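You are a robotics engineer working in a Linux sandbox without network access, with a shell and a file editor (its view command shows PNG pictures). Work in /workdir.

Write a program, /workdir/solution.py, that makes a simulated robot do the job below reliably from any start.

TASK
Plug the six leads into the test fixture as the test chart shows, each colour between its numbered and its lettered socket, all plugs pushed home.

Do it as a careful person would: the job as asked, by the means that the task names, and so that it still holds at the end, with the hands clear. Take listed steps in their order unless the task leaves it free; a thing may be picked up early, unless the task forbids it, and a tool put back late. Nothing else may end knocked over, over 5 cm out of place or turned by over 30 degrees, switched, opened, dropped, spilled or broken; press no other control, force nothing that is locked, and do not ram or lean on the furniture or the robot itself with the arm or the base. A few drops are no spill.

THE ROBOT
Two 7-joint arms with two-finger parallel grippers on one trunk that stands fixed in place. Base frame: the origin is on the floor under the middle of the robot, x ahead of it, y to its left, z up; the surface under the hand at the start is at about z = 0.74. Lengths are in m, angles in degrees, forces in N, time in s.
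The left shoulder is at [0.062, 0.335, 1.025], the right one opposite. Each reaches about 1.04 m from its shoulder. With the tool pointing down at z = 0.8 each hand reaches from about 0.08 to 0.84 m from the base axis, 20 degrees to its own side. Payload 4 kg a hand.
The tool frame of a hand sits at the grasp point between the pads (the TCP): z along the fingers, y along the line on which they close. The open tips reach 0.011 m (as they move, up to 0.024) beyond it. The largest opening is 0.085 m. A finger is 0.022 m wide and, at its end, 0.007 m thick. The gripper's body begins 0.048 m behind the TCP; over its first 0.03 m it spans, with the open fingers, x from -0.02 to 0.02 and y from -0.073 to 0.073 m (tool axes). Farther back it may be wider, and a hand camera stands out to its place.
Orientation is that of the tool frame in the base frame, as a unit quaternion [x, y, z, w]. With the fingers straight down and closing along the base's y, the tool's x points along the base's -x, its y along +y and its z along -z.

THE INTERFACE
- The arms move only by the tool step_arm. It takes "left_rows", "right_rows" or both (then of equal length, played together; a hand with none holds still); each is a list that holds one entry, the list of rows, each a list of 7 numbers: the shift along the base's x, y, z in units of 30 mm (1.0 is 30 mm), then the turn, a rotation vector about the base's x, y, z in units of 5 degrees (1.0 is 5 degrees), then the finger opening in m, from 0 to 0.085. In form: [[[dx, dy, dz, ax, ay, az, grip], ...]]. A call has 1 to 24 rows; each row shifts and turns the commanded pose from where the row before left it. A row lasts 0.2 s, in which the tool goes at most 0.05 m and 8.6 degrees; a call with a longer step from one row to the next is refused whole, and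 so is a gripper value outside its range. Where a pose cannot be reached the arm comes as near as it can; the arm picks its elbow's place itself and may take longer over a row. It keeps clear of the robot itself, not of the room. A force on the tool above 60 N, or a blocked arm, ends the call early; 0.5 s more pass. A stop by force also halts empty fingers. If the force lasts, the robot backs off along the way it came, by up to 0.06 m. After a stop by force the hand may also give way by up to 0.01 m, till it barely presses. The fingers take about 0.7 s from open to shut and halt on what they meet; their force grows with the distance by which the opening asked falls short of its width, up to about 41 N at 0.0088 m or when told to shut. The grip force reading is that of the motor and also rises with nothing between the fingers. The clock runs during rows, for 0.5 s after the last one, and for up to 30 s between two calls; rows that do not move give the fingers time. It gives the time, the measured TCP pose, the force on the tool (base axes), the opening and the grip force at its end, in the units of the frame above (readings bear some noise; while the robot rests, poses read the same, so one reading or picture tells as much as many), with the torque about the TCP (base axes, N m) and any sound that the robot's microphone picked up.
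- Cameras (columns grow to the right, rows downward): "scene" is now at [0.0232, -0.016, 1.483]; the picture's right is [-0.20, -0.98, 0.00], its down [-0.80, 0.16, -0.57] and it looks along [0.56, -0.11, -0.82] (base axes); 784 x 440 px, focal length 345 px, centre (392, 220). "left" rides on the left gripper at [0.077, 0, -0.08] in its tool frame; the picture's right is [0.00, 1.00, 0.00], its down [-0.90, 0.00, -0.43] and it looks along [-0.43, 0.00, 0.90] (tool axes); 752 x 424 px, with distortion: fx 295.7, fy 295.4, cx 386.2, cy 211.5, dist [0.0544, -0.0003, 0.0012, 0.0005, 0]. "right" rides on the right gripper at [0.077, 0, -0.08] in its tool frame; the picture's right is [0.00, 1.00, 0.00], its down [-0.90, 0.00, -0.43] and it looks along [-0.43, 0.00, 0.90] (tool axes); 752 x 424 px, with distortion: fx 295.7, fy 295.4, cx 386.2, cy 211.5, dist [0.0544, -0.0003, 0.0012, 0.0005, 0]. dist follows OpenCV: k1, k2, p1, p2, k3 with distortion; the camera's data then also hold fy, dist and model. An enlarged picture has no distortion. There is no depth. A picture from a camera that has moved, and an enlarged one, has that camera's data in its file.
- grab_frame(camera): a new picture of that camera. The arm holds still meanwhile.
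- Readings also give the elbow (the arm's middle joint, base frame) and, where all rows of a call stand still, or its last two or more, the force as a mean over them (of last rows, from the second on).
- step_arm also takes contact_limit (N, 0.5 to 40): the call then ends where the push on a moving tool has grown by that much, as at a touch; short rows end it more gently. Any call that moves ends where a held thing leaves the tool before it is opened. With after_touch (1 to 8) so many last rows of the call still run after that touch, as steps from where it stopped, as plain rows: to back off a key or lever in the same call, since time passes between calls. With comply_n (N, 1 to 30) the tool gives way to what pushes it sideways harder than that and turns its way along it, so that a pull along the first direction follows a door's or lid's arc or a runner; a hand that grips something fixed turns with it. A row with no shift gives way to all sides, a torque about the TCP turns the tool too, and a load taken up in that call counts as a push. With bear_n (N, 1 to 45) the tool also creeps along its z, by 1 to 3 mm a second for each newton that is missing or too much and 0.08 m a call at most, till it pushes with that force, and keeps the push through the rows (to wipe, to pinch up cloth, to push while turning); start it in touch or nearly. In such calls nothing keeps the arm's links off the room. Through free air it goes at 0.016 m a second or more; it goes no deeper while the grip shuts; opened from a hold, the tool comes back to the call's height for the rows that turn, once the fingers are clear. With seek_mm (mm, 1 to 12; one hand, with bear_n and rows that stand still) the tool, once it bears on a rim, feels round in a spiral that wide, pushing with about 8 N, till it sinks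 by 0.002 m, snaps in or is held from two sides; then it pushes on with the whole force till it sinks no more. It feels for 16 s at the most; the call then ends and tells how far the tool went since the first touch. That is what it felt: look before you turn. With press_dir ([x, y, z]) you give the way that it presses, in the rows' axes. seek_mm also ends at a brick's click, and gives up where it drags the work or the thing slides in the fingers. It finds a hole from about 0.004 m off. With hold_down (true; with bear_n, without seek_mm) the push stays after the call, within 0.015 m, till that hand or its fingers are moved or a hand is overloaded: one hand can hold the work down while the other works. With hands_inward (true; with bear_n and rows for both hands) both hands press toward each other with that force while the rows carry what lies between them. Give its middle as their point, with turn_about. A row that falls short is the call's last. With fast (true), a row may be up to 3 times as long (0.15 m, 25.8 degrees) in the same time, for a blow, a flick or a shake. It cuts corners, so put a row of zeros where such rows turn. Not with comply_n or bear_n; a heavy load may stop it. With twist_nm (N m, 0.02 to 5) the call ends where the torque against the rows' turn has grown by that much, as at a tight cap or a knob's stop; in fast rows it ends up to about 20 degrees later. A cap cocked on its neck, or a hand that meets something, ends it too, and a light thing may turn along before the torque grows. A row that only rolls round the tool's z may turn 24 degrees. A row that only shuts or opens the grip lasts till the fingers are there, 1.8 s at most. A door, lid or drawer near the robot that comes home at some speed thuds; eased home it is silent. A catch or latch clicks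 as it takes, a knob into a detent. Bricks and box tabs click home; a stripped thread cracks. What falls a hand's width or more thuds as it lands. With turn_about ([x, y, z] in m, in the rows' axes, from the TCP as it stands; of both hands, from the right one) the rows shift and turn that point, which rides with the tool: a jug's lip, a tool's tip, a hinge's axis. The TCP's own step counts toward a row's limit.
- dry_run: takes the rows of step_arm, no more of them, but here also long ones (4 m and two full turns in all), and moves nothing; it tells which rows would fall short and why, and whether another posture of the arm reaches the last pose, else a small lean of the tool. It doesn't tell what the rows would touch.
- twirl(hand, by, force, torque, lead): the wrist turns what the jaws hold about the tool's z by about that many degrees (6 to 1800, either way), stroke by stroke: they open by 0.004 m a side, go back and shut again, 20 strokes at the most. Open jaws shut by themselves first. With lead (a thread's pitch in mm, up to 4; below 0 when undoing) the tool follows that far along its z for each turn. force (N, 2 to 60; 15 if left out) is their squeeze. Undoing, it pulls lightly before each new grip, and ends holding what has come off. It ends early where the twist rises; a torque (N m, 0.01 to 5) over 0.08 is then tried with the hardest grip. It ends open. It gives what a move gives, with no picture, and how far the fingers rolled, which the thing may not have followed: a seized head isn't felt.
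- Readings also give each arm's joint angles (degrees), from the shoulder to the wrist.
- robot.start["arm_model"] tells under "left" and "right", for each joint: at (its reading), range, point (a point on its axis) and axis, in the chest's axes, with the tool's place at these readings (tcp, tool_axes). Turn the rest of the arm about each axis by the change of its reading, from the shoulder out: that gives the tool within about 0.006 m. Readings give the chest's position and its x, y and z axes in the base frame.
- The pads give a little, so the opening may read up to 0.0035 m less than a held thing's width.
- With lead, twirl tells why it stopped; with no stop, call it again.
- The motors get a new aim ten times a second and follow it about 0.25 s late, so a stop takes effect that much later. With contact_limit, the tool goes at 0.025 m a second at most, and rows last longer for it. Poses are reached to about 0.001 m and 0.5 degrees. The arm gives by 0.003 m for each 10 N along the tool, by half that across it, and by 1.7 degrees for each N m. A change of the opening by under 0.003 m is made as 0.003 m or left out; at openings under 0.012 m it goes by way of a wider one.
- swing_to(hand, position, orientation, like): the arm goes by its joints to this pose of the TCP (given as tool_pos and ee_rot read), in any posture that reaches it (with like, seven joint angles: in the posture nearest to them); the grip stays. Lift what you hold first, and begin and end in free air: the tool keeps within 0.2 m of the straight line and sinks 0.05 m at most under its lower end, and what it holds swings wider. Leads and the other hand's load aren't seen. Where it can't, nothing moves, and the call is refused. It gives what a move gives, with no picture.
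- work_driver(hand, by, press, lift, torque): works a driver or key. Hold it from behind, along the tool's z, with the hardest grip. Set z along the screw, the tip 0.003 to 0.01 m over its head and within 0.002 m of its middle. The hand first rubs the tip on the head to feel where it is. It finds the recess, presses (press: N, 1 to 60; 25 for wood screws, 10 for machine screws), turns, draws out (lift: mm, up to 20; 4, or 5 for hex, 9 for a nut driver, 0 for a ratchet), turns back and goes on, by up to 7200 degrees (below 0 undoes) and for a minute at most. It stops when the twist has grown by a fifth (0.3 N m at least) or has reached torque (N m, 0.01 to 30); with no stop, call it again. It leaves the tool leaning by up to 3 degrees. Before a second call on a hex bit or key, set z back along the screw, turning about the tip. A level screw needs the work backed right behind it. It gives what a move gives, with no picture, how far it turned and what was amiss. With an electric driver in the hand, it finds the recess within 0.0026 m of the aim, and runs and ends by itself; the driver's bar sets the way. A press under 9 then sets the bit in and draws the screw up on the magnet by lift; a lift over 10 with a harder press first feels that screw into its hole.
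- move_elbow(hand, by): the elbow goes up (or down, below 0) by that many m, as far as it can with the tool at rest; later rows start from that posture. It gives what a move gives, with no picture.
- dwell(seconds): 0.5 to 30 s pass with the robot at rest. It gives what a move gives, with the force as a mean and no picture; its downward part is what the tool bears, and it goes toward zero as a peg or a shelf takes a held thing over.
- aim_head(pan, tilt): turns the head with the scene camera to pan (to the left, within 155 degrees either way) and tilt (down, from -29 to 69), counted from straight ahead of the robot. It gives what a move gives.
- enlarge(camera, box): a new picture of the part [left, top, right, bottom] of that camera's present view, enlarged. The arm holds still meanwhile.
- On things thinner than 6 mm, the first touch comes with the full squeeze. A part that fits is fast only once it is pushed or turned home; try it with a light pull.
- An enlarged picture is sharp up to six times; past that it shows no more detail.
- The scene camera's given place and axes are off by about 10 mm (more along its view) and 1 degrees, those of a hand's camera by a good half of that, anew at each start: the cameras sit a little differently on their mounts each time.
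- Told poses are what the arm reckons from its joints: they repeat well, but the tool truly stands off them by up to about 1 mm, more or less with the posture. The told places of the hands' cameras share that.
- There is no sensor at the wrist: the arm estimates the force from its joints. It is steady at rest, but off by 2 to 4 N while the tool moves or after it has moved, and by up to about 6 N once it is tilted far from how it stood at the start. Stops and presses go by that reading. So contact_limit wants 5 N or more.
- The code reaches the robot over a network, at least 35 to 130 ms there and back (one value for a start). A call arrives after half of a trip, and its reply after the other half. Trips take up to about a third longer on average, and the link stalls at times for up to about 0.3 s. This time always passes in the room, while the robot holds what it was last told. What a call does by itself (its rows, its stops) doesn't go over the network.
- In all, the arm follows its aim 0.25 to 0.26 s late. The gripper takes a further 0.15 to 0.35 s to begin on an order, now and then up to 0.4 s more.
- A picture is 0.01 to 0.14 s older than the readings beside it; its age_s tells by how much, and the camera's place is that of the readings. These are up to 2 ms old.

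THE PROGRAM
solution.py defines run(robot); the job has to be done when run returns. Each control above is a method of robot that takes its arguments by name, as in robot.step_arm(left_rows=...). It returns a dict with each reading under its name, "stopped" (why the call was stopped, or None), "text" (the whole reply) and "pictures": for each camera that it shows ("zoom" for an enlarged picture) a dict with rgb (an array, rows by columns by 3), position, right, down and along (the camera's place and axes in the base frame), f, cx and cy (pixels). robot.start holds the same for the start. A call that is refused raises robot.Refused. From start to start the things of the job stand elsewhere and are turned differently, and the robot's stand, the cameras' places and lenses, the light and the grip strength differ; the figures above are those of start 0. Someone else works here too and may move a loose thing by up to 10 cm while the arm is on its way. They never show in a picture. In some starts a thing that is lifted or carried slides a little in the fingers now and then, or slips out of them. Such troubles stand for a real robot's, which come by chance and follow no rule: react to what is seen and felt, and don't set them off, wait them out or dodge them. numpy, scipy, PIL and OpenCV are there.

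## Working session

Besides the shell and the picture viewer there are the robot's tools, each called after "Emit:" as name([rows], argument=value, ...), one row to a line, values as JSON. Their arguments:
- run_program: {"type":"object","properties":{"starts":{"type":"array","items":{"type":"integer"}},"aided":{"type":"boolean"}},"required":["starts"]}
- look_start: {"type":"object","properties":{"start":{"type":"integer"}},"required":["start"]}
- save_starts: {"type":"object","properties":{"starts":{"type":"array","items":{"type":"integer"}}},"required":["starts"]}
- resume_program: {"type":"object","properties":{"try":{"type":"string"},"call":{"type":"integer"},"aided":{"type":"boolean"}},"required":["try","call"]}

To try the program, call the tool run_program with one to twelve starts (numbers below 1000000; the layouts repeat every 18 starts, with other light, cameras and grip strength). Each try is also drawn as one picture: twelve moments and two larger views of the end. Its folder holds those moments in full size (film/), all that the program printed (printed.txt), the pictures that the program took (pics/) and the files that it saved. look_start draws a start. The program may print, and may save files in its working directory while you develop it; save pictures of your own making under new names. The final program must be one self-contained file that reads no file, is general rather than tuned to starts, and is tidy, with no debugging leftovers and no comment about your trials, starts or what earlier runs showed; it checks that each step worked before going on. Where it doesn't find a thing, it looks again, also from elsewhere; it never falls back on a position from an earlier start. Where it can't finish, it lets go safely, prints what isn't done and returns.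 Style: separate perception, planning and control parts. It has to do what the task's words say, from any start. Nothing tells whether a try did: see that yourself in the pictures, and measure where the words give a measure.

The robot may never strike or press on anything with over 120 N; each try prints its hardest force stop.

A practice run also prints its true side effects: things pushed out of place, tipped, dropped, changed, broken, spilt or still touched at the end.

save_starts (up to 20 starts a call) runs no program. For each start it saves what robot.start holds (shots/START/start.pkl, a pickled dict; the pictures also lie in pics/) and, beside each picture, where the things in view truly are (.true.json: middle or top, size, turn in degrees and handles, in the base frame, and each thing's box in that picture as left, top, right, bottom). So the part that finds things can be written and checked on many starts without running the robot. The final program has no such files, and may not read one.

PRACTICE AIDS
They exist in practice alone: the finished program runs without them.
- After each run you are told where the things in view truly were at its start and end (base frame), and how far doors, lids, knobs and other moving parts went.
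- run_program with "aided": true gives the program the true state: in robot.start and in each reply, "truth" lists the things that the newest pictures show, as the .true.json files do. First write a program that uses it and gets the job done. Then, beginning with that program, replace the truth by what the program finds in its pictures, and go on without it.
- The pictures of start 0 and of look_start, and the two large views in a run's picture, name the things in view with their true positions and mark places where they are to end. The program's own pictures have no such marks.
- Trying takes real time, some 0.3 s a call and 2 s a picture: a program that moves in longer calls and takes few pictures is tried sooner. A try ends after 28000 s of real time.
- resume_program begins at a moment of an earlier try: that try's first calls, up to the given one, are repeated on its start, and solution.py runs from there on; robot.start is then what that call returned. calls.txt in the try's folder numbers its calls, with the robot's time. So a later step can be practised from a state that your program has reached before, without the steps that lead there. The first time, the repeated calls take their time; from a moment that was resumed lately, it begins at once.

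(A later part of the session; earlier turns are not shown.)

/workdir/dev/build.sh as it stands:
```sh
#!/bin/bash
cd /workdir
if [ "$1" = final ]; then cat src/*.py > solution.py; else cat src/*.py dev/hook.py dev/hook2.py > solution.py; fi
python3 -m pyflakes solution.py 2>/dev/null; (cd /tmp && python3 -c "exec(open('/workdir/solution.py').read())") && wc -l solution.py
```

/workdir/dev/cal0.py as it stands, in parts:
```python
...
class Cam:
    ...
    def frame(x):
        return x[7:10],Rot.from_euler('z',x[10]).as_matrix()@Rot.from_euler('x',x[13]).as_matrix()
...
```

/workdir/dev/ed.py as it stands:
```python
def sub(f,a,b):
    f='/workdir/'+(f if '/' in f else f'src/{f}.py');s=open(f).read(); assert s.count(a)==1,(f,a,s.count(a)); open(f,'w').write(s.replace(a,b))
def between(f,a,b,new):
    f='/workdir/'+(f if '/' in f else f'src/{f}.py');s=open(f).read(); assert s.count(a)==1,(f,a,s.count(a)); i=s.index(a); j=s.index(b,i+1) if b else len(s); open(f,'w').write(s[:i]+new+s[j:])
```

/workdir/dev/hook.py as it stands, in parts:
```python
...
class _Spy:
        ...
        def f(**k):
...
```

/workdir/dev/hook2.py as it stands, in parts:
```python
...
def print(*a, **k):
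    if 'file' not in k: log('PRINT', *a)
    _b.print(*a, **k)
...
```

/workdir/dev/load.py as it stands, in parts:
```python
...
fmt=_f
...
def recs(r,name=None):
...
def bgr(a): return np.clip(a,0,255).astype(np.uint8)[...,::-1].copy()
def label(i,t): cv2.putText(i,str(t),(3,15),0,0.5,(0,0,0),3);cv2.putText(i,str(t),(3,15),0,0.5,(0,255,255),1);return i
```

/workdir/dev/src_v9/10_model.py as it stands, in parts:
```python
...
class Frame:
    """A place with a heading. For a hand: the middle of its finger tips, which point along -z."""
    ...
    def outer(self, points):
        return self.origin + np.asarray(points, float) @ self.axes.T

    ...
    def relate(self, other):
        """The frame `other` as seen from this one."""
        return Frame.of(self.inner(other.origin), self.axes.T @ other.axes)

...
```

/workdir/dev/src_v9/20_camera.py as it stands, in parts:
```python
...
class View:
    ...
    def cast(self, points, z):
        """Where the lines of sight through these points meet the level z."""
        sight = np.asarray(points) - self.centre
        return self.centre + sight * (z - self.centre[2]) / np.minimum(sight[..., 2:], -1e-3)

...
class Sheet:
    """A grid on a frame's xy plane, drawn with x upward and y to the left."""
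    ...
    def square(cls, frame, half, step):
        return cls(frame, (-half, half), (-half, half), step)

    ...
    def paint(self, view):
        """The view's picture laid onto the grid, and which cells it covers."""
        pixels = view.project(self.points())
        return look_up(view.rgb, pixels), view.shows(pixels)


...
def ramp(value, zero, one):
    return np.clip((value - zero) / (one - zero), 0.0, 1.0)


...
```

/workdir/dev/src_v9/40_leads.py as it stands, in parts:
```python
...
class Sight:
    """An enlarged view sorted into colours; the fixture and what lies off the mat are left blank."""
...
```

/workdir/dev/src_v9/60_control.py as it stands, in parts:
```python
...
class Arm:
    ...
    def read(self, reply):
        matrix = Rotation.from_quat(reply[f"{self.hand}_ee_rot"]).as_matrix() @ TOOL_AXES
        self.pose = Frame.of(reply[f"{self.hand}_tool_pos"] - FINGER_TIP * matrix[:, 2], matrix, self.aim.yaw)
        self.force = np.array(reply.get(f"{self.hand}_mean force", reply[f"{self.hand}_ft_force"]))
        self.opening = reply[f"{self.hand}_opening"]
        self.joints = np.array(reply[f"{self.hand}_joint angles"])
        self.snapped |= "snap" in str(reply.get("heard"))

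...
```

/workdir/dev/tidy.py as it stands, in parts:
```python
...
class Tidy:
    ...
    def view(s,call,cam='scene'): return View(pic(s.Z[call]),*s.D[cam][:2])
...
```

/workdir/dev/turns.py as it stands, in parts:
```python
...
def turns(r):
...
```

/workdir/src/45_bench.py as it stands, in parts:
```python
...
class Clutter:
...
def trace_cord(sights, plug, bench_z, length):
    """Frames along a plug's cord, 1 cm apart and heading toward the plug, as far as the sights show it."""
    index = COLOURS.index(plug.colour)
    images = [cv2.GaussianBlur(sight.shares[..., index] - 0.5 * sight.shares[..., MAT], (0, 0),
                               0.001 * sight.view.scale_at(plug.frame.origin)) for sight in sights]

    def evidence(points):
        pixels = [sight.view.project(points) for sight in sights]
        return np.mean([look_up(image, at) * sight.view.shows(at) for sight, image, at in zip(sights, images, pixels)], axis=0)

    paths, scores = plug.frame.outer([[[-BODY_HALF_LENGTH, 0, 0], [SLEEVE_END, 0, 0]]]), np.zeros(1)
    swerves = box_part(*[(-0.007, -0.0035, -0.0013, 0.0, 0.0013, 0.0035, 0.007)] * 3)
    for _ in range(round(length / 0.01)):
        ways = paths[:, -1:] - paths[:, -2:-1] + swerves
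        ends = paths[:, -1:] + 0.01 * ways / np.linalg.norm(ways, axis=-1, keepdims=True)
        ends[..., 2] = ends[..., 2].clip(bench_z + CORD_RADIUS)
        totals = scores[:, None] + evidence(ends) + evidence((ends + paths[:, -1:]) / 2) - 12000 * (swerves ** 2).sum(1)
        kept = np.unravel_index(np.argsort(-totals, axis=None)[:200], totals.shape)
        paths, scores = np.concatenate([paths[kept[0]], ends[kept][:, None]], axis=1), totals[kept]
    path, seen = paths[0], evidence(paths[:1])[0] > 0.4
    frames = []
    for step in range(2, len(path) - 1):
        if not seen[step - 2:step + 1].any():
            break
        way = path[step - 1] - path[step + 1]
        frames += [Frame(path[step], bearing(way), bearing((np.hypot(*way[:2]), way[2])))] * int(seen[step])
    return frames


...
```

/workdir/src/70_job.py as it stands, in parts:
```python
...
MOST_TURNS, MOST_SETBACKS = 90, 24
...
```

```bash
cd /workdir/dev
cat t_re.py; echo ------; cat t_reg.py; echo -----; ls; cat ../src/50_plan.py
```

```text
exec(open('/workdir/dev/t_plan.py').read().split("if __name__")[0])
# replan recorded turns with the present code: t_re.py NNN '{start:[turn]}'
import turns as TT
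ims=[]
for s,ids in eval(sys.argv[2]).items():
    run=f'{sys.argv[1]}_start{s}';T=TT.turns(run);R=list(recs(run,'find_clutter,layout'))
    for i in ids:
        lo=[r for r in R if r[0]=='layout' and r[1]<=T[i]['call']][-1][2];fx=lo[1]
        (S,p,bz,*rad),_,_=[r for r in R if r[0]=='find_clutter' and r[1]>T[i]['call']][0][2]
        S=[Sight(x.view,fx) for x in S];t0=time.time();cl=find_clutter(S,p,bz,*(rad or [0.09]));t1=time.time()
        pl=planner(s,fx,{n:HOME for n in CH if n not in lo[3]});h=pl.hands_for(p)[0]
        g0=pl.freest(h,pl.ways_in(h,p),cl,[]);direct=g0 is not None and hindrance(g0,cl)<14
        g=g0 if direct else pl.freest(h,pl.ways_to_shift(h,p,cl),cl,[])
        w=pl.way_out(h,p,g,cl,not direct)
        print(s,i,T[i]['n'],T[i]['f'],direct,g0 and round(hindrance(g0,cl)),fmt(p.frame.relate(g.pose)),round(hindrance(g,cl)),np.round(np.array(g.entry)*1000),'cord z',[round((f.origin[2]-bz)*1000) for f in cl.cord],f'{t1-t0:.1f} {time.time()-t1:.1f}s')
        sh=Sheet.square(Frame(p.frame.outer([-.015,0,0])),0.075,0.15/339);im=bgr(sh.paint(S[0].view)[0])
        cell=lambda q:np.int32(sh.cell(S[0].view.cast(q,sh.frame.origin[2])))
        for c in cell(cl.solids)[::5]: cv2.circle(im,tuple(c),0,(255,255,0),-1)
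        for f in cl.cord: cv2.circle(im,tuple(cell(f.origin)),2,(255,0,255),-1)
        for pose,col in ((w,(0,255,0)),(g.landing,(0,0,0)),(g.pose,(255,255,255))):
            for k in (-1,1): cv2.polylines(im,[cv2.convexHull(np.int32(sh.cell(pose.outer(box_part((-.011,.011),(k*g.opening/2,k*(g.opening/2+.007)),(0,))))))],True,col,1)
        ims.append(label(im,f'{s}:{i} '+('direct' if direct else 'shift')+(' low' if 0<g.entry[2]<.01 else '')))
while len(ims)%5: ims.append(ims[0]*0)
cv2.imwrite('/workdir/dev/b.png',np.vstack([np.hstack(ims[i:i+5]) for i in range(0,len(ims),5)]))
------
exec(open('/workdir/dev/t_plan.py').read().split("if __name__")[0])
import turns as TT
n=0
for d in sorted(glob.glob(f'/workdir/runs/{sys.argv[1]}*')):
    run=d.split('/')[-1];s=int(run[9:]);T=TT.turns(run);R=list(recs(run,'find_clutter,layout,grasp'))
    for i,t in enumerate(T):
        end=T[i+1]['call'] if i+1<len(T) else 1e9
        lo=[r for r in R if r[0]=='layout' and r[1]<=t['call']][-1][2];fx=lo[1]
        fc=[r for r in R if r[0]=='find_clutter' and t['call']<r[1]<end];gs=[r for r in R if r[0]=='grasp' and t['call']<r[1]<end]
        if not fc or not gs: continue
        (S,p,bz,*rad),_,old=fc[-1][2];g=gs[0][2][1]
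        if not len(old.solids) or np.linalg.norm(old.solids-g.pose.origin,axis=1).min()>0.06: continue
        cl=find_clutter([Sight(x.view,fx) for x in S],p,bz,*(rad or [0.09]));n+=1
        new=hindrance(g,cl);keep=HAND_TIERS[1].copy();HAND_TIERS[1]=[0.012,.011,.011,.014];was=hindrance(g,old);HAND_TIERS[1]=keep
        if new>was+3:
            pl=planner(s,fx,{n:HOME for n in CH if n not in lo[3]});h=pl.hands_for(p)[0];g0=pl.freest(h,pl.ways_in(h,p),cl,[])
            print(s,i,t['n'],t['f'],round(was),round(new),'->',g0 and (round(hindrance(g0,cl)),fmt(p.frame.relate(g0.pose)),round(g0.opening*1000),np.round(np.array(g0.entry)*1000)))
print(n)
-----
57_order_v9try.py
a.png
b.png
base.py
build.sh
bycall.py
bylay.py
cal0.py
cal1.py
cg.py
collect.py
ed.py
ends.py
ent.py
ent2.py
faces.pkl
final_v8.py
first.py
gap1.pkl
gap2.pkl
gv.py
held.py
hook.py
hook2.py
init.pkl
init.py
init_m.py
initp.pkl
ins.py
ins2.py
load.py
look.py
m1.png
m2.png
m3.png
mk_ord3.py
mont.py
o1.txt
o2.txt
old.py
ord2.pkl
ord3_025.pkl
ord3_027.pkl
r1.txt
r2.txt
r8.pkl
s10.png
s11.png
s5.png
s7.png
sock.pkl
src_v1
src_v2
src_v3
src_v4
src_v5
src_v6
src_v7
src_v8
src_v9
surv.py
surv0.py
survm.py
t_117.py
t_chart.py
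t_cl2.py
t_clut.py
t_conf.py
t_cov.py
t_face.py
t_far.py
t_fing.py
t_fit.py
t_fix.py
t_foot.py
t_free.py
t_gap.py
t_gap2.py
t_gb.py
t_hang.py
t_haul.py
t_hue.py
t_ihm.py
t_meas.py
t_ord2.py
t_ord3.py
t_order.py
t_plan.py
t_re.py
t_reg.py
t_roll.py
t_roll2.py
t_search.py
t_sh.py
t_slant.py
t_sock.py
t_spot.py
t_stage.py
t_surv.py
t_tug.py
t_wedge.py
tidy.py
trap.py
turns.py
unseen.pkl
unseen.py
unseen_v.py
v1.py
v2.py
v3.py
v4.py
v5.py
v6.py
v7.py
x0.npy
x_extra.py
x_hook.py
x_push.py
x_reach.py
x_res2.py
x_resume.py

# ======================================================================================
# Planning: where the arms can go
# ======================================================================================

CAMERA_PLACE = np.array([-0.078, 0.0, 0.103])  # a hand's camera, in the hand's Frame
CAMERA_SIGHT = np.array([0.43, 0.0, -0.903])
PARK_POSTURE = (-32, 15, 0, 100, 0, 65, 140)


def park_pose(hand):
    return Frame(np.array([0.4, 0.55 * SIDE[hand], 0.98]), 70.0 * SIDE[hand])


class Reach:
    """Which poses one arm can take with its elbow up.

    The last joint's stops lie about where the hand heads straight away from the shoulder, so from
    there a hand can turn nearly all the way round to its own side, but only a little to the other.
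    """

    def __init__(self, start, hand):
        model = start["arm_model"][hand]
        shoulder, elbow, wrist = np.array(model["point"])[[1, 3, 5]]
        self.hand, self.side = hand, SIDE[hand]
        self.shoulder = start["chest position"] + shoulder
        self.upper, self.lower = np.linalg.norm(elbow - shoulder), np.linalg.norm(wrist - elbow)
        self.hand_length = np.linalg.norm(model["tcp"] - wrist) + FINGER_TIP

    def span(self, pose):
        return pose.outer(self.hand_length * UP) - self.shoulder

    def wound(self, pose):
        """The same pose, with its yaw counted as this arm would come to it."""
        middle = bearing(self.span(pose)) + 145.0 * self.side
        return replace(pose, yaw=middle + wrap(pose.yaw - middle))

    def allows(self, *poses, spare=0.008):
        return all(self.allows_one(pose, spare) for pose in poses)

    def allows_one(self, pose, spare):
        span = self.span(pose)
        length = np.linalg.norm(span)
        if not 0.3 < length < self.upper + self.lower - spare or span[0] < 0.14:
            return False
        bend = np.degrees(np.arccos((length ** 2 + self.lower ** 2 - self.upper ** 2) / (2 * length * self.lower)))
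        turn = pose.yaw - bearing(span)
        turn += wrap(-bearing(span @ pose.axes) - turn)
        return 4.0 - 0.6 * min(bend, 60.0) <= self.side * turn <= 335.0


def looking_pose(target, distance, yaw, pitch, roll=0.0):
    """The hand pose whose camera looks straight at a target."""
    return Frame(target - axes(yaw, pitch, roll) @ (CAMERA_PLACE + distance * CAMERA_SIGHT), yaw, pitch, roll)


def calibration_poses(reach, fixture):
    """Poses that show the sockets with the hand turned in many ways."""
    poses = []
    for distance, yaw, pitch, roll in [(0.27, 0, 45, 0), (0.22, 35, 35, 0), (0.21, 15, 25, 20), (0.23, 5, 12, 0),
                                       (0.21, 0, 25, -20), (0.22, -25, 35, 0), (0.19, 0, 42, 0)]:
        choices = (looking_pose(fixture.outer([0, reach.side * y, 0]), distance,
                                fixture.yaw + reach.side * yaw, pitch, reach.side * roll)
                   for y in np.arange(0.04, 0.25, 0.02))
        poses += [pose for pose in choices if reach.allows(pose)][:1]
    return poses


def close_look_poses(reach, fixture, target, turn=0.0):
    """Poses that show a place on the bench from steeply above and from behind it on both sides.

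    They are turned round the place by `turn` if there is room for that.
    """
    poses, heading = [], fixture.yaw + turn
    for offset, pitch in [((-0.05, 0.0, 0.24), 3.0), ((-0.11, 0.06, 0.19), 10.0), ((-0.11, -0.06, 0.19), 10.0)]:
        for back, yaw in product(sorted(np.arange(-0.12, 0.13, 0.02), key=abs), (10.0, 30.0)):
            yaw = heading + reach.side * yaw
            camera = target + axes(heading) @ (np.array(offset) + back * np.array([-0.7, 0.7 * reach.side, 0.0]))
            pose = Frame(camera - axes(yaw, pitch + 100 * back) @ CAMERA_PLACE, yaw, pitch + 100 * back)
            if reach.allows(pose) and not (turn and (fixture.inner(pose.origin)[0] > -0.06 or abs(back) > 0.07)):
                poses.append(pose)
                break
    return close_look_poses(reach, fixture, target) if turn and len(poses) < 3 else poses


def turn_along(reach, fixture, plug):
    """By how much to turn the close looks so that they go along a plug, as the fingers will."""
    turn = (reach.side * (plug.frame.yaw - fixture.yaw) + 45) % 180 - 45
    return reach.side * min(turn - 10, 100) * (turn > 35)
```

```bash
cd /workdir/dev; cat > t_trace0.py <<'E'
exec(open('/workdir/dev/t_plan.py').read().split("if __name__")[0])
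# list recorded cord traces that climb, and what came of cord grasps
import turns as TT
for pre in sys.argv[1:]:
  for d in sorted(glob.glob(f'/workdir/runs/{pre}*')):
    run=d.split('/')[-1];s=int(run[9:]);T=TT.turns(run)
    R=[(r[0],r[1],(r[2][0][1],r[2][0][2],r[2][2].cord) if r[0]=='find_clutter' else r[2]) for r in recs(run,'find_clutter,grasp')]
    for i,t in enumerate(T):
        end=T[i+1]['call'] if i+1<len(T) else 1e9
        fc=[r for r in R if r[0]=='find_clutter' and t['call']<r[1]<end];gs=[r for r in R if r[0]=='grasp' and t['call']<r[1]<end]
        if not fc: continue
        p,bz,cord=fc[-1][2];zs=[round((f.origin[2]-bz)*1000) for f in cord]
        g=gs[0][2][1] if gs else None
        bc=g is not None and g.widths[1]<0.011
        if max(zs,default=0)>14 or bc:
            print(run,i,t['n'],t['f'],zs,('CORD ' if g.widths[1]<.006 else 'SLEEVE ')+fmt(p.frame.relate(g.pose)) if bc else '')
E
python3 t_trace0.py 025 026 027 033 2>&1 | cut -c1-200
```

```text
025_start54 8 bT As [5, 4, 2, 2, 2] CORD (-42.8 -0.0 -6.0 | -1.1 -0.0 0.0)
025_start56 4 yT s [5, 4, 3, 2, 2] CORD (-62.7 -0.7 -5.6 | 5.8 -0.0 0.0)
025_start56 7 bT AR [6, 5, 4, 4, 4] SLEEVE (-28.0 -0.0 -5.9 | 0.0 -0.0 0.0)
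025_start67 8 yT s [6, 6, 5, 4, 3] CORD (-74.6 2.1 -2.4 | -4.2 15.0 0.0)
025_start68 8 bT AR [6, 5, 4, 2, 2] SLEEVE (-28.0 -0.0 -3.1 | -0.0 15.0 0.0)
025_start69 16 oB p-22+ [22, 23, 23, 22, 19] 
025_start73 4 yT R [5, 4, 2, 2, 2] SLEEVE (-28.0 -0.0 -3.1 | 0.0 15.0 0.0)
025_start75 11 rB s [13, 17, 27, 37, 47, 57, 67] 
025_start75 12 rB e!ihm [8, 11, 20, 30, 40, 50, 60, 70] 
025_start75 14 bT As [6, 5, 4, 2, 2] CORD (-42.9 0.0 -5.5 | -0.0 -0.0 0.0)
025_start77 10 bT p-22r-37p-22r20!t1m [25, 27, 26, 23, 19, 16, 13, 10] 
025_start77 11 bT p-15r-48p-16r-39!t0m [22, 24, 21, 18, 16, 13, 13, 12] 
025_start77 15 bT p-31r-31R [31, 35, 35, 31, 26, 21, 17, 12] 
025_start77 16 bT r-56r-56H+ [11, 11, 11, 11, 12, 14, 15, 17] 
025_start79 10 bT r-62r-62Hk+ [11, 8, 8, 13, 16, 19, 22, 24] 
025_start81 5 yT R [5, 4, 2, 2, 2] SLEEVE (-28.0 0.0 -3.1 | 0.0 15.0 -0.0)
025_start81 12 bT R [10, 17, 27, 37, 47, 57, 66] 
025_start84 5 yT R [6, 6, 5, 4, 3] SLEEVE (-28.0 -0.0 -3.1 | 0.0 15.0 0.0)
025_start84 7 kT R [14, 15, 15, 15, 14] SLEEVE (-28.0 0.0 -3.1 | 0.0 15.0 -0.0)
025_start84 8 kT p-19r90H+ [23, 25, 28, 31, 31, 31] 
025_start84 10 rB AR [6, 5, 4, 3, 2] SLEEVE (-28.0 -0.0 -5.9 | 0.0 -0.0 0.0)
025_start84 15 bT r-42r-43H+ [9, 4, 2, 2, 5, 10, 14, 18] 
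026_start62 1 yT se~~R~~!lhb [8, 8, 8, 7, 4, 2, 2, 2, 2, 3, 3, 2, 2] CORD (-114.1 73.8 -3.2 | -84.4 15.0 -0.0)
026_start62 2 yT se [6, 6, 6, 5, 4, 3, 2, 2, 3, 5, 6] CORD (-82.5 12.6 -3.1 | -58.8 15.0 0.0)
026_start62 3 yT se [6, 5, 4, 2, 2, 2, 2] CORD (-73.5 3.3 -3.1 | -12.1 15.0 0.0)
026_start62 4 yT s [5, 4, 4, 5, 5, 6, 11, 14, 12, 9, 7] CORD (-54.1 -0.1 -3.2 | -4.1 15.0 -0.0)
026_start62 5 yT s [6, 6, 6, 5, 4, 2, 3, 6, 9, 12, 14] CORD (-33.7 0.3 -3.1 | -21.8 15.0 0.0)
026_start62 6 yT R [8, 9, 10, 10, 10, 10, 10, 9, 11, 12, 13] SLEEVE (-28.0 -0.0 -3.1 | 0.0 15.0 -0.0)
026_start62 7 yT p-30k+ [30, 33, 33, 30, 27, 24] 
027_start102 13 kT p-25r40!t0m [28, 30] 
027_start102 14 wB se [6, 5, 4, 4, 4] SLEEVE (-28.0 0.0 -5.9 | 0.0 -0.0 0.0)
027_start102 16 bT + [12, 15, 16, 15, 14] 
027_start102 20 kT p-12k-P-P+ [18, 22] 
027_start58 6 kT s [6, 6, 6, 5, 4] CORD (-43.0 0.7 -6.0 | -1.9 -0.0 0.0)
027_start60 8 bT AR [6, 5, 4, 2, 2] SLEEVE (-28.0 0.0 -5.9 | 0.0 -0.0 0.0)
027_start64 6 wB R [6, 5, 4, 4, 4] SLEEVE (-28.0 0.0 -0.4 | 0.0 30.0 0.0)
027_start64 7 wB p-15+ [19, 20, 21] 
027_start65 5 yT s [6, 6, 6, 5, 4] CORD (-52.9 -1.0 -5.8 | 5.9 -0.0 0.0)
027_start70 6 kT s [5, 4, 2, 2, 2] CORD (-52.5 0.0 -6.1 | -0.0 -0.0 0.0)
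027_start70 9 rB As [6, 5, 3, 2, 2] CORD (-43.9 -0.2 -3.3 | -16.8 15.0 -0.0)
027_start70 10 rB AeR [6, 5, 4, 3, 2] SLEEVE (-28.0 0.0 -3.1 | 0.0 15.0 -0.0)
027_start71 7 wB eR [6, 6, 6, 6, 6] SLEEVE (-28.0 -0.0 -0.4 | 0.0 30.0 -0.0)
027_start71 8 wB p-17+ [21, 25, 29, 29, 28] 
027_start71 9 rB AR [6, 5, 4, 2, 2] SLEEVE (-28.0 0.0 -5.9 | 0.0 -0.0 0.0)
027_start80 6 yT R [5, 3, 2, 2, 2] SLEEVE (-28.0 0.0 -2.9 | -0.0 15.0 0.0)
027_start80 7 yT p-11k+ [18, 21, 23, 21, 17, 13] 
027_start87 7 kT s [5, 2, 2, 2] SLEEVE (-26.0 -0.1 -3.5 | 0.0 -0.0 10.0)
027_start87 8 kT s [5, 4, 2, 2, 2] CORD (-74.2 -5.0 -3.1 | 12.4 15.0 0.0)
027_start87 10 kT s [3, 2, 2, 2, 2, 2, 2, 2] CORD (-71.7 -3.4 -6.0 | 9.8 -0.0 0.0)
027_start87 11 kT s [5, 4, 2, 2, 2, 2, 2, 2, 2] CORD (-82.0 -5.4 -6.0 | 16.1 -0.0 0.0)
027_start87 12 kT s [6, 5, 4, 2, 2, 2, 2, 2, 2, 2] CORD (-115.2 -26.6 -6.0 | 54.9 -0.0 0.0)
027_start87 13 kT se [5, 5, 3, 2] CORD (-42.9 -0.0 -6.0 | 1.0 -0.0 0.0)
027_start87 18 bT AR [5, 3, 2, 2, 2] SLEEVE (-28.0 -0.0 -5.9 | 0.0 -0.0 0.0)
027_start91 13 kT se~~!rhb [9, 8, 7, 5, 5] CORD (-43.1 0.0 -5.7 | -1.7 18.4 0.1)
027_start91 16 kT se!t0m [8, 8, 8, 6, 5, 3, 2, 2, 3, 2] CORD (-43.2 -0.1 -3.8 | 14.8 15.0 0.0)
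027_start91 18 kT p-12e!ihm [15, 17, 16, 13, 11, 8] 
027_start91 19 kT p-11se [14, 14, 14, 12, 10, 7, 4, 7] CORD (-69.9 0.4 -18.4 | 4.1 11.1 -0.8)
027_start91 22 kT p-10s~~!rhb [14, 15, 14, 13, 11, 6, 5, 5, 3, 2, 2, 2, 2] CORD (-106.2 -67.1 -24.0 | 81.2 16.9 -10.6)
027_start91 23 kT p-10s~~!rhb [15, 15, 14, 12, 11, 7, 4, 3, 2, 2, 2, 2, 2] CORD (-102.8 -75.0 -26.6 | 78.7 2.1 -10.3)
027_start91 24 kT p-14se~<Ae> [16, 17, 17, 16, 13, 10, 4, 2, 2, 2, 2, 2, 2, 2] CORD (-31.4 0.0 -7.1 | 0.0 14.5 -0.0)
027_start91 25 yB e+ [14, 17, 20, 19, 14] 
027_start91 26 kT p-11s~~!lhb [16, 18, 20, 18, 13, 3, 2, 2, 2, 2, 2, 2] CORD (-81.3 -99.9 -24.1 | 88.4 0.3 -10.6)
027_start91 27 kT p-11s~~!rhb [16, 19, 18, 16, 11, 6, 2, 2, 2, 2, 2, 3, 3, 3] CORD (-67.3 -7.0 -16.4 | 26.4 9.8 -4.8)
027_start91 28 kT s~ [13, 14, 15, 13, 10, 7, 2, 2, 2, 2, 2] CORD (-94.9 -44.3 -12.9 | 104.8 -11.6 -3.9)
027_start91 29 kT p-11e+ [15, 15, 16, 13] 
027_start98 6 yT R [5, 3, 2, 2, 2] SLEEVE (-28.0 0.0 -3.0 | 0.0 15.0 0.0)
027_start98 7 yT p-23+ [23, 25, 26, 23, 18, 14] 
027_start99 5 yT R [6, 6, 5, 4, 2] SLEEVE (-28.0 -0.0 -3.1 | 0.0 15.0 0.0)
027_start99 17 bT s [10, 10, 11, 12] CORD (-42.6 -0.3 -5.8 | 0.8 4.0 -0.1)
027_start99 18 bT p-8R [15, 19, 21, 22, 19] 
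033_start120 5 yT R [5, 4, 3, 2, 2] SLEEVE (-28.2 -0.0 -2.5 | 0.0 15.0 0.0)
033_start120 7 kT p-9R [15, 16, 16, 16, 15] 
033_start120 8 kT r-78H+ [9, 14, 24, 34, 43, 52, 62] 
033_start120 12 bT r-36r-50H+ [7, 2, 2, 5, 9, 12, 17, 21] 
033_start122 8 bT AR? [6, 5, 4, 3, 2] SLEEVE (-28.0 0.0 -3.1 | 0.0 15.0 0.0)
033_start123 7 oB eR [6, 5, 4, 2, 2] SLEEVE (-28.0 -0.0 -5.7 | 0.0 -0.0 0.0)
033_start123 8 oB + [3, 2, 5, 9, 12, 14, 15, 14] 
033_start123 9 bT AR [6, 5, 2, 2, 2] SLEEVE (-28.0 -0.0 -2.9 | 0.0 15.0 -0.0)
033_start124 8 rB As [5, 4, 3, 2, 2] SLEEVE (-26.0 -0.0 -4.0 | 0.0 -0.0 -10.0)
033_start127 6 yT R [6, 5, 4, 3, 2] SLEEVE (-28.0 0.0 -3.1 | -0.0 15.0 -0.0)
033_start127 7 yT p-10+ [16, 19, 19, 15, 12] 
033_start134 7 yT es [6, 6, 5, 4, 4] CORD (-63.8 3.5 -3.7 | -47.7 15.0 0.0)
033_start134 8 yT es [5, 5, 5, 5, 5] CORD (-74.0 4.4 -3.7 | -7.9 15.0 -0.0)
033_start134 9 yT s [5, 4, 3, 2, 3] SLEEVE (-26.0 0.7 -1.8 | 0.0 -0.0 -19.0)
033_start134 10 yT !dos [2, 2, 7, 13, 18, 25, 33, 42, 52, 62] CORD (-23.3 -1.4 -6.6 | -60.1 -0.0 0.0)
033_start134 18 yT s~~ [8, 9, 9, 7, 4, 2, 2, 2, 2, 2] CORD (-130.4 -27.0 -6.4 | 26.3 -0.0 0.0)
033_start134 19 yT s [8, 8, 6] SLEEVE (-26.0 0.7 -2.0 | -0.0 -0.0 -19.0)
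033_start134 20 yT es [6, 4, 2] CORD (-33.9 1.2 -3.6 | -5.2 15.0 0.0)
033_start134 21 yT s [5, 2, 2] SLEEVE (-26.0 0.7 -1.9 | 0.0 -0.5 -19.0)
033_start134 22 yT !t0m [8, 10, 16, 25, 35, 44, 54, 63, 73, 83] CORD (-64.0 -8.2 49.6 | 56.8 -0.0 0.0)
033_start134 23 yT !t0m [16, 25, 35, 45, 55] CORD (-34.5 2.4 41.1 | -12.0 -0.0 0.0)
033_start134 24 yT !t0m [16, 25, 35, 45, 55] CORD (-28.5 3.9 11.8 | -45.7 -0.0 0.0)
033_start134 26 yT s [5, 4, 2, 2, 3, 5, 7, 8, 8, 8] CORD (-101.2 4.8 -6.4 | 21.4 -0.0 0.0)
033_start134 27 yT !t0m [2, 2, 9, 17, 24, 32, 42, 52, 62] CORD (3.5 14.4 48.1 | -17.3 15.0 0.0)
033_start134 28 yT es [2, 2, 10, 17, 24, 32, 41, 51, 61] SLEEVE (-26.0 0.7 -2.0 | 0.0 -0.0 -19.0)
033_start134 29 yT s [6, 5, 4, 2, 2, 3, 5, 6, 7, 7, 7] CORD (-109.5 -3.5 -6.2 | 28.5 -0.0 0.0)
033_start134 30 yT !t0m [2, 2, 7, 11, 16, 23, 32, 41, 51, 61] CORD (4.1 12.1 47.5 | -16.1 -0.0 0.0)
033_start134 31 yT !t0m [2, 2, 7, 12, 16, 24, 32, 41, 51, 61] CORD (6.7 14.7 27.8 | -50.8 -0.0 0.0)
033_start135 7 yT R [6, 6, 5, 4, 2] SLEEVE (-28.1 0.0 -2.6 | 0.0 15.0 0.0)
033_start135 8 yT p-17r-46R [23, 25, 28, 27, 25] 
033_start135 9 yT p-26+ [26, 29, 31, 29, 26] 
033_start135 11 bT As [6, 5, 3, 2, 2] CORD (-73.8 1.8 -4.2 | -2.0 15.0 -0.0)
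033_start135 12 bT As [5, 3, 2, 2, 2] SLEEVE (-26.0 -0.5 -2.5 | 0.0 -0.0 19.0)
033_start135 13 bT Aes [7, 7, 7, 7, 7] CORD (-62.9 -1.5 -7.0 | 7.7 0.2 -0.0)
033_start135 15 bT es [6, 5, 3, 2, 3, 5, 5, 5, 4, 4, 4] SLEEVE (-26.0 -0.1 -3.6 | -180.0 -0.0 -10.0)
033_start135 16 bT s~ [6, 6, 6, 6, 6] CORD (-43.0 -0.6 -7.0 | 2.9 -0.0 0.0)
033_start135 18 bT r-26R [11, 6, 2, 2, 2, 2, 2, 3] SLEEVE (-28.0 2.5 -5.3 | 0.0 -0.0 25.6)
033_start135 20 rB As [5, 2, 2, 2, 2] CORD (-71.7 -1.4 -5.6 | 6.7 -0.4 0.0)
033_start138 5 yT R [6, 5, 4, 3, 2] SLEEVE (-28.1 0.0 -2.6 | -0.0 15.0 0.0)
033_start138 12 kT p-35r-35+ [33, 37, 46, 55, 63, 72, 79] 
033_start138 14 rB AR [5, 4, 2, 2, 2] SLEEVE (-28.0 -0.0 -5.9 | 0.0 -0.0 0.0)
033_start138 19 bT r-65r-66H+ [8, 3, 2, 6, 9, 13, 16, 20] 
033_start141 8 bT AR [5, 4, 2, 2, 2] SLEEVE (-28.0 0.0 -5.9 | 0.0 -0.0 0.0)
033_start145 4 yT R [6, 6, 5, 3, 2] SLEEVE (-28.1 0.0 -2.7 | 0.0 15.0 -0.0)
033_start153 5 yT R [6, 5, 4, 2, 2] SLEEVE (-28.0 0.0 -5.9 | 0.0 -0.0 0.0)
033_start153 13 bT s [6, 6, 6, 6, 8] CORD (-63.0 -1.8 -6.1 | 3.0 -0.0 0.0)
033_start153 14 bT R [10, 11, 13, 14, 14] SLEEVE (-28.0 0.0 -5.9 | -0.0 -0.0 -0.0)
033_start153 16 rB As [5, 4, 3, 2, 2] CORD (-72.6 -0.5 -6.9 | 3.9 -0.0 0.0)
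```

```bash
cd /workdir/dev; cat > t_trace1.py <<'E'
exec(open('/workdir/dev/t_plan.py').read().split("if __name__")[0])
# cache some inspections: t_trace1.py  -> trace.pkl
import turns as TT
want={'033_start134':[7,8,9,10,18,19,20,21,22,23,24,26,27,28,29,30,31],'025_start75':[11,12],'025_start81':[12],'033_start120':[8],'033_start138':[12],'025_start77':[15],'027_start91':[26]}
out=[]
for run,ids in want.items():
    T=TT.turns(run);R=list(recs(run,'find_clutter,layout'))
    for i in ids:
        end=T[i+1]['call'] if i+1<len(T) else 1e9
        lo=[r for r in R if r[0]=='layout' and r[1]<=T[i]['call']][-1][2]
        (S,p,bz,*rad),_,cl=[r for r in R if r[0]=='find_clutter' and T[i]['call']<r[1]<end][-1][2]
        out.append((run,i,[x.view for x in S],lo[1],lo[3],p,bz,(rad or [0.09])[0],cl.cord))
    del R
pickle.dump(out,open('/workdir/dev/trace.pkl','wb'))
E
python3 t_trace1.py; ls -la trace.pkl
cat > t_trace2.py <<'E'
exec(open('/workdir/dev/t_plan.py').read().split("if __name__")[0])
ims=[]
for run,i,V,fx,wanted,p,bz,rad,old in pickle.load(open('/workdir/dev/trace.pkl','rb')):
    S=[Sight(v,fx) for v in V];new=trace_cord(S,p,bz,rad)
    print(run,i,[round((f.origin[2]-bz)*1000) for f in old],'->',[round((f.origin[2]-bz)*1000) for f in new])
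    sh=Sheet.square(Frame(p.frame.outer([-.05,0,0])),0.09,0.18/339);im=bgr(sh.paint(S[0].view)[0])
    cell=lambda q:np.int32(sh.cell(S[0].view.cast(q,sh.frame.origin[2])))
    for f in old: cv2.circle(im,tuple(cell(f.origin)),4,(255,255,0),1)
    for f in new: cv2.circle(im,tuple(cell(f.origin)),2,(255,0,255),-1)
    ims.append(label(im,f'{run[9:]}:{i}'))
while len(ims)%6: ims.append(ims[0]*0)
cv2.imwrite('/workdir/dev/b.png',np.vstack([np.hstack(ims[i:i+6]) for i in range(0,len(ims),6)]))
E
python3 - <<'E'
exec(open('/workdir/dev/ed.py').read())
sub('45_bench',"""        totals = scores[:, None] + evidence(ends) + evidence((ends + paths[:, -1:]) / 2) - 12000 * (swerves ** 2).sum(1)
""","""        strain = 12000 * (swerves ** 2).sum(1) + 4 * ramp((ends - paths[:, -1:])[..., 2], 0.003, 0.01)  # of bends and of climbing
        totals = scores[:, None] + evidence(ends) + evidence((ends + paths[:, -1:]) / 2) - strain
""")
E
./build.sh; python3 t_trace2.py
```

```text
-rw-r--r-- 1 agent agent 115153 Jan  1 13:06 trace.pkl
2338 solution.py
033_start134 7 [6, 6, 5, 4, 4] -> [6, 6, 5, 4, 4, 5, 5]
033_start134 8 [5, 5, 5, 5, 5] -> [5, 5, 5, 5, 5, 5, 4, 4]
033_start134 9 [5, 4, 3, 2, 3] -> [5, 4, 3, 2, 3, 3, 3, 3]
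033_start134 10 [2, 2, 7, 13, 18, 25, 33, 42, 52, 62] -> [2, 2, 2, 2, 2, 5, 2, 2, 2, 3, 5, 6, 6]
033_start134 18 [8, 9, 9, 7, 4, 2, 2, 2, 2, 2] -> [8, 9, 9, 7, 4, 2, 2, 2, 2, 2, 2, 2]
033_start134 19 [8, 8, 6] -> [8, 8, 6]
033_start134 20 [6, 4, 2] -> [6, 4, 2]
033_start134 21 [5, 2, 2] -> [5, 2, 2]
033_start134 22 [8, 10, 16, 25, 35, 44, 54, 63, 73, 83] -> [6, 6, 6, 5, 3, 2, 2, 3, 6, 8, 8, 4, 2, 2]
033_start134 23 [16, 25, 35, 45, 55] -> [8, 9, 10, 9, 8, 7, 5, 2, 2, 2, 2]
033_start134 24 [16, 25, 35, 45, 55] -> [6, 5, 2, 3, 6, 8, 9, 9, 8, 2, 2]
033_start134 26 [5, 4, 2, 2, 3, 5, 7, 8, 8, 8] -> [5, 4, 2, 2, 3, 5, 7, 8, 8, 8, 5, 2, 2]
033_start134 27 [2, 2, 9, 17, 24, 32, 42, 52, 62] -> [2, 2, 2, 2, 2, 2]
033_start134 28 [2, 2, 10, 17, 24, 32, 41, 51, 61] -> [2, 2, 2, 2, 2, 2, 2, 4, 6, 8, 6, 3]
033_start134 29 [6, 5, 4, 2, 2, 3, 5, 6, 7, 7, 7] -> [6, 5, 4, 2, 2, 3, 5, 6, 7, 7, 7, 6, 2, 2]
033_start134 30 [2, 2, 7, 11, 16, 23, 32, 41, 51, 61] -> [2, 2, 2, 2, 2, 3]
033_start134 31 [2, 2, 7, 12, 16, 24, 32, 41, 51, 61] -> [2, 2, 2, 2, 2, 5, 2, 2, 2, 2, 3, 5]
025_start75 11 [13, 17, 27, 37, 47, 57, 67] -> [11, 12, 10, 11, 14, 17, 18, 16]
025_start75 12 [8, 11, 20, 30, 40, 50, 60, 70] -> [8, 10, 2, 2, 5, 7, 10, 13]
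025_start81 12 [10, 17, 27, 37, 47, 57, 66] -> [8, 7, 5, 2, 3, 5, 7, 8]
033_start120 8 [9, 14, 24, 34, 43, 52, 62] -> [12, 15]
033_start138 12 [33, 37, 46, 55, 63, 72, 79] -> [33, 34, 37]
025_start77 15 [31, 35, 35, 31, 26, 21, 17, 12] -> [30, 32, 31, 28, 24, 20, 15, 10]
027_start91 26 [16, 18, 20, 18, 13, 3, 2, 2, 2, 2, 2, 2] -> [16, 18, 20, 18, 13, 3, 2, 2, 2, 2, 2, 2]
```

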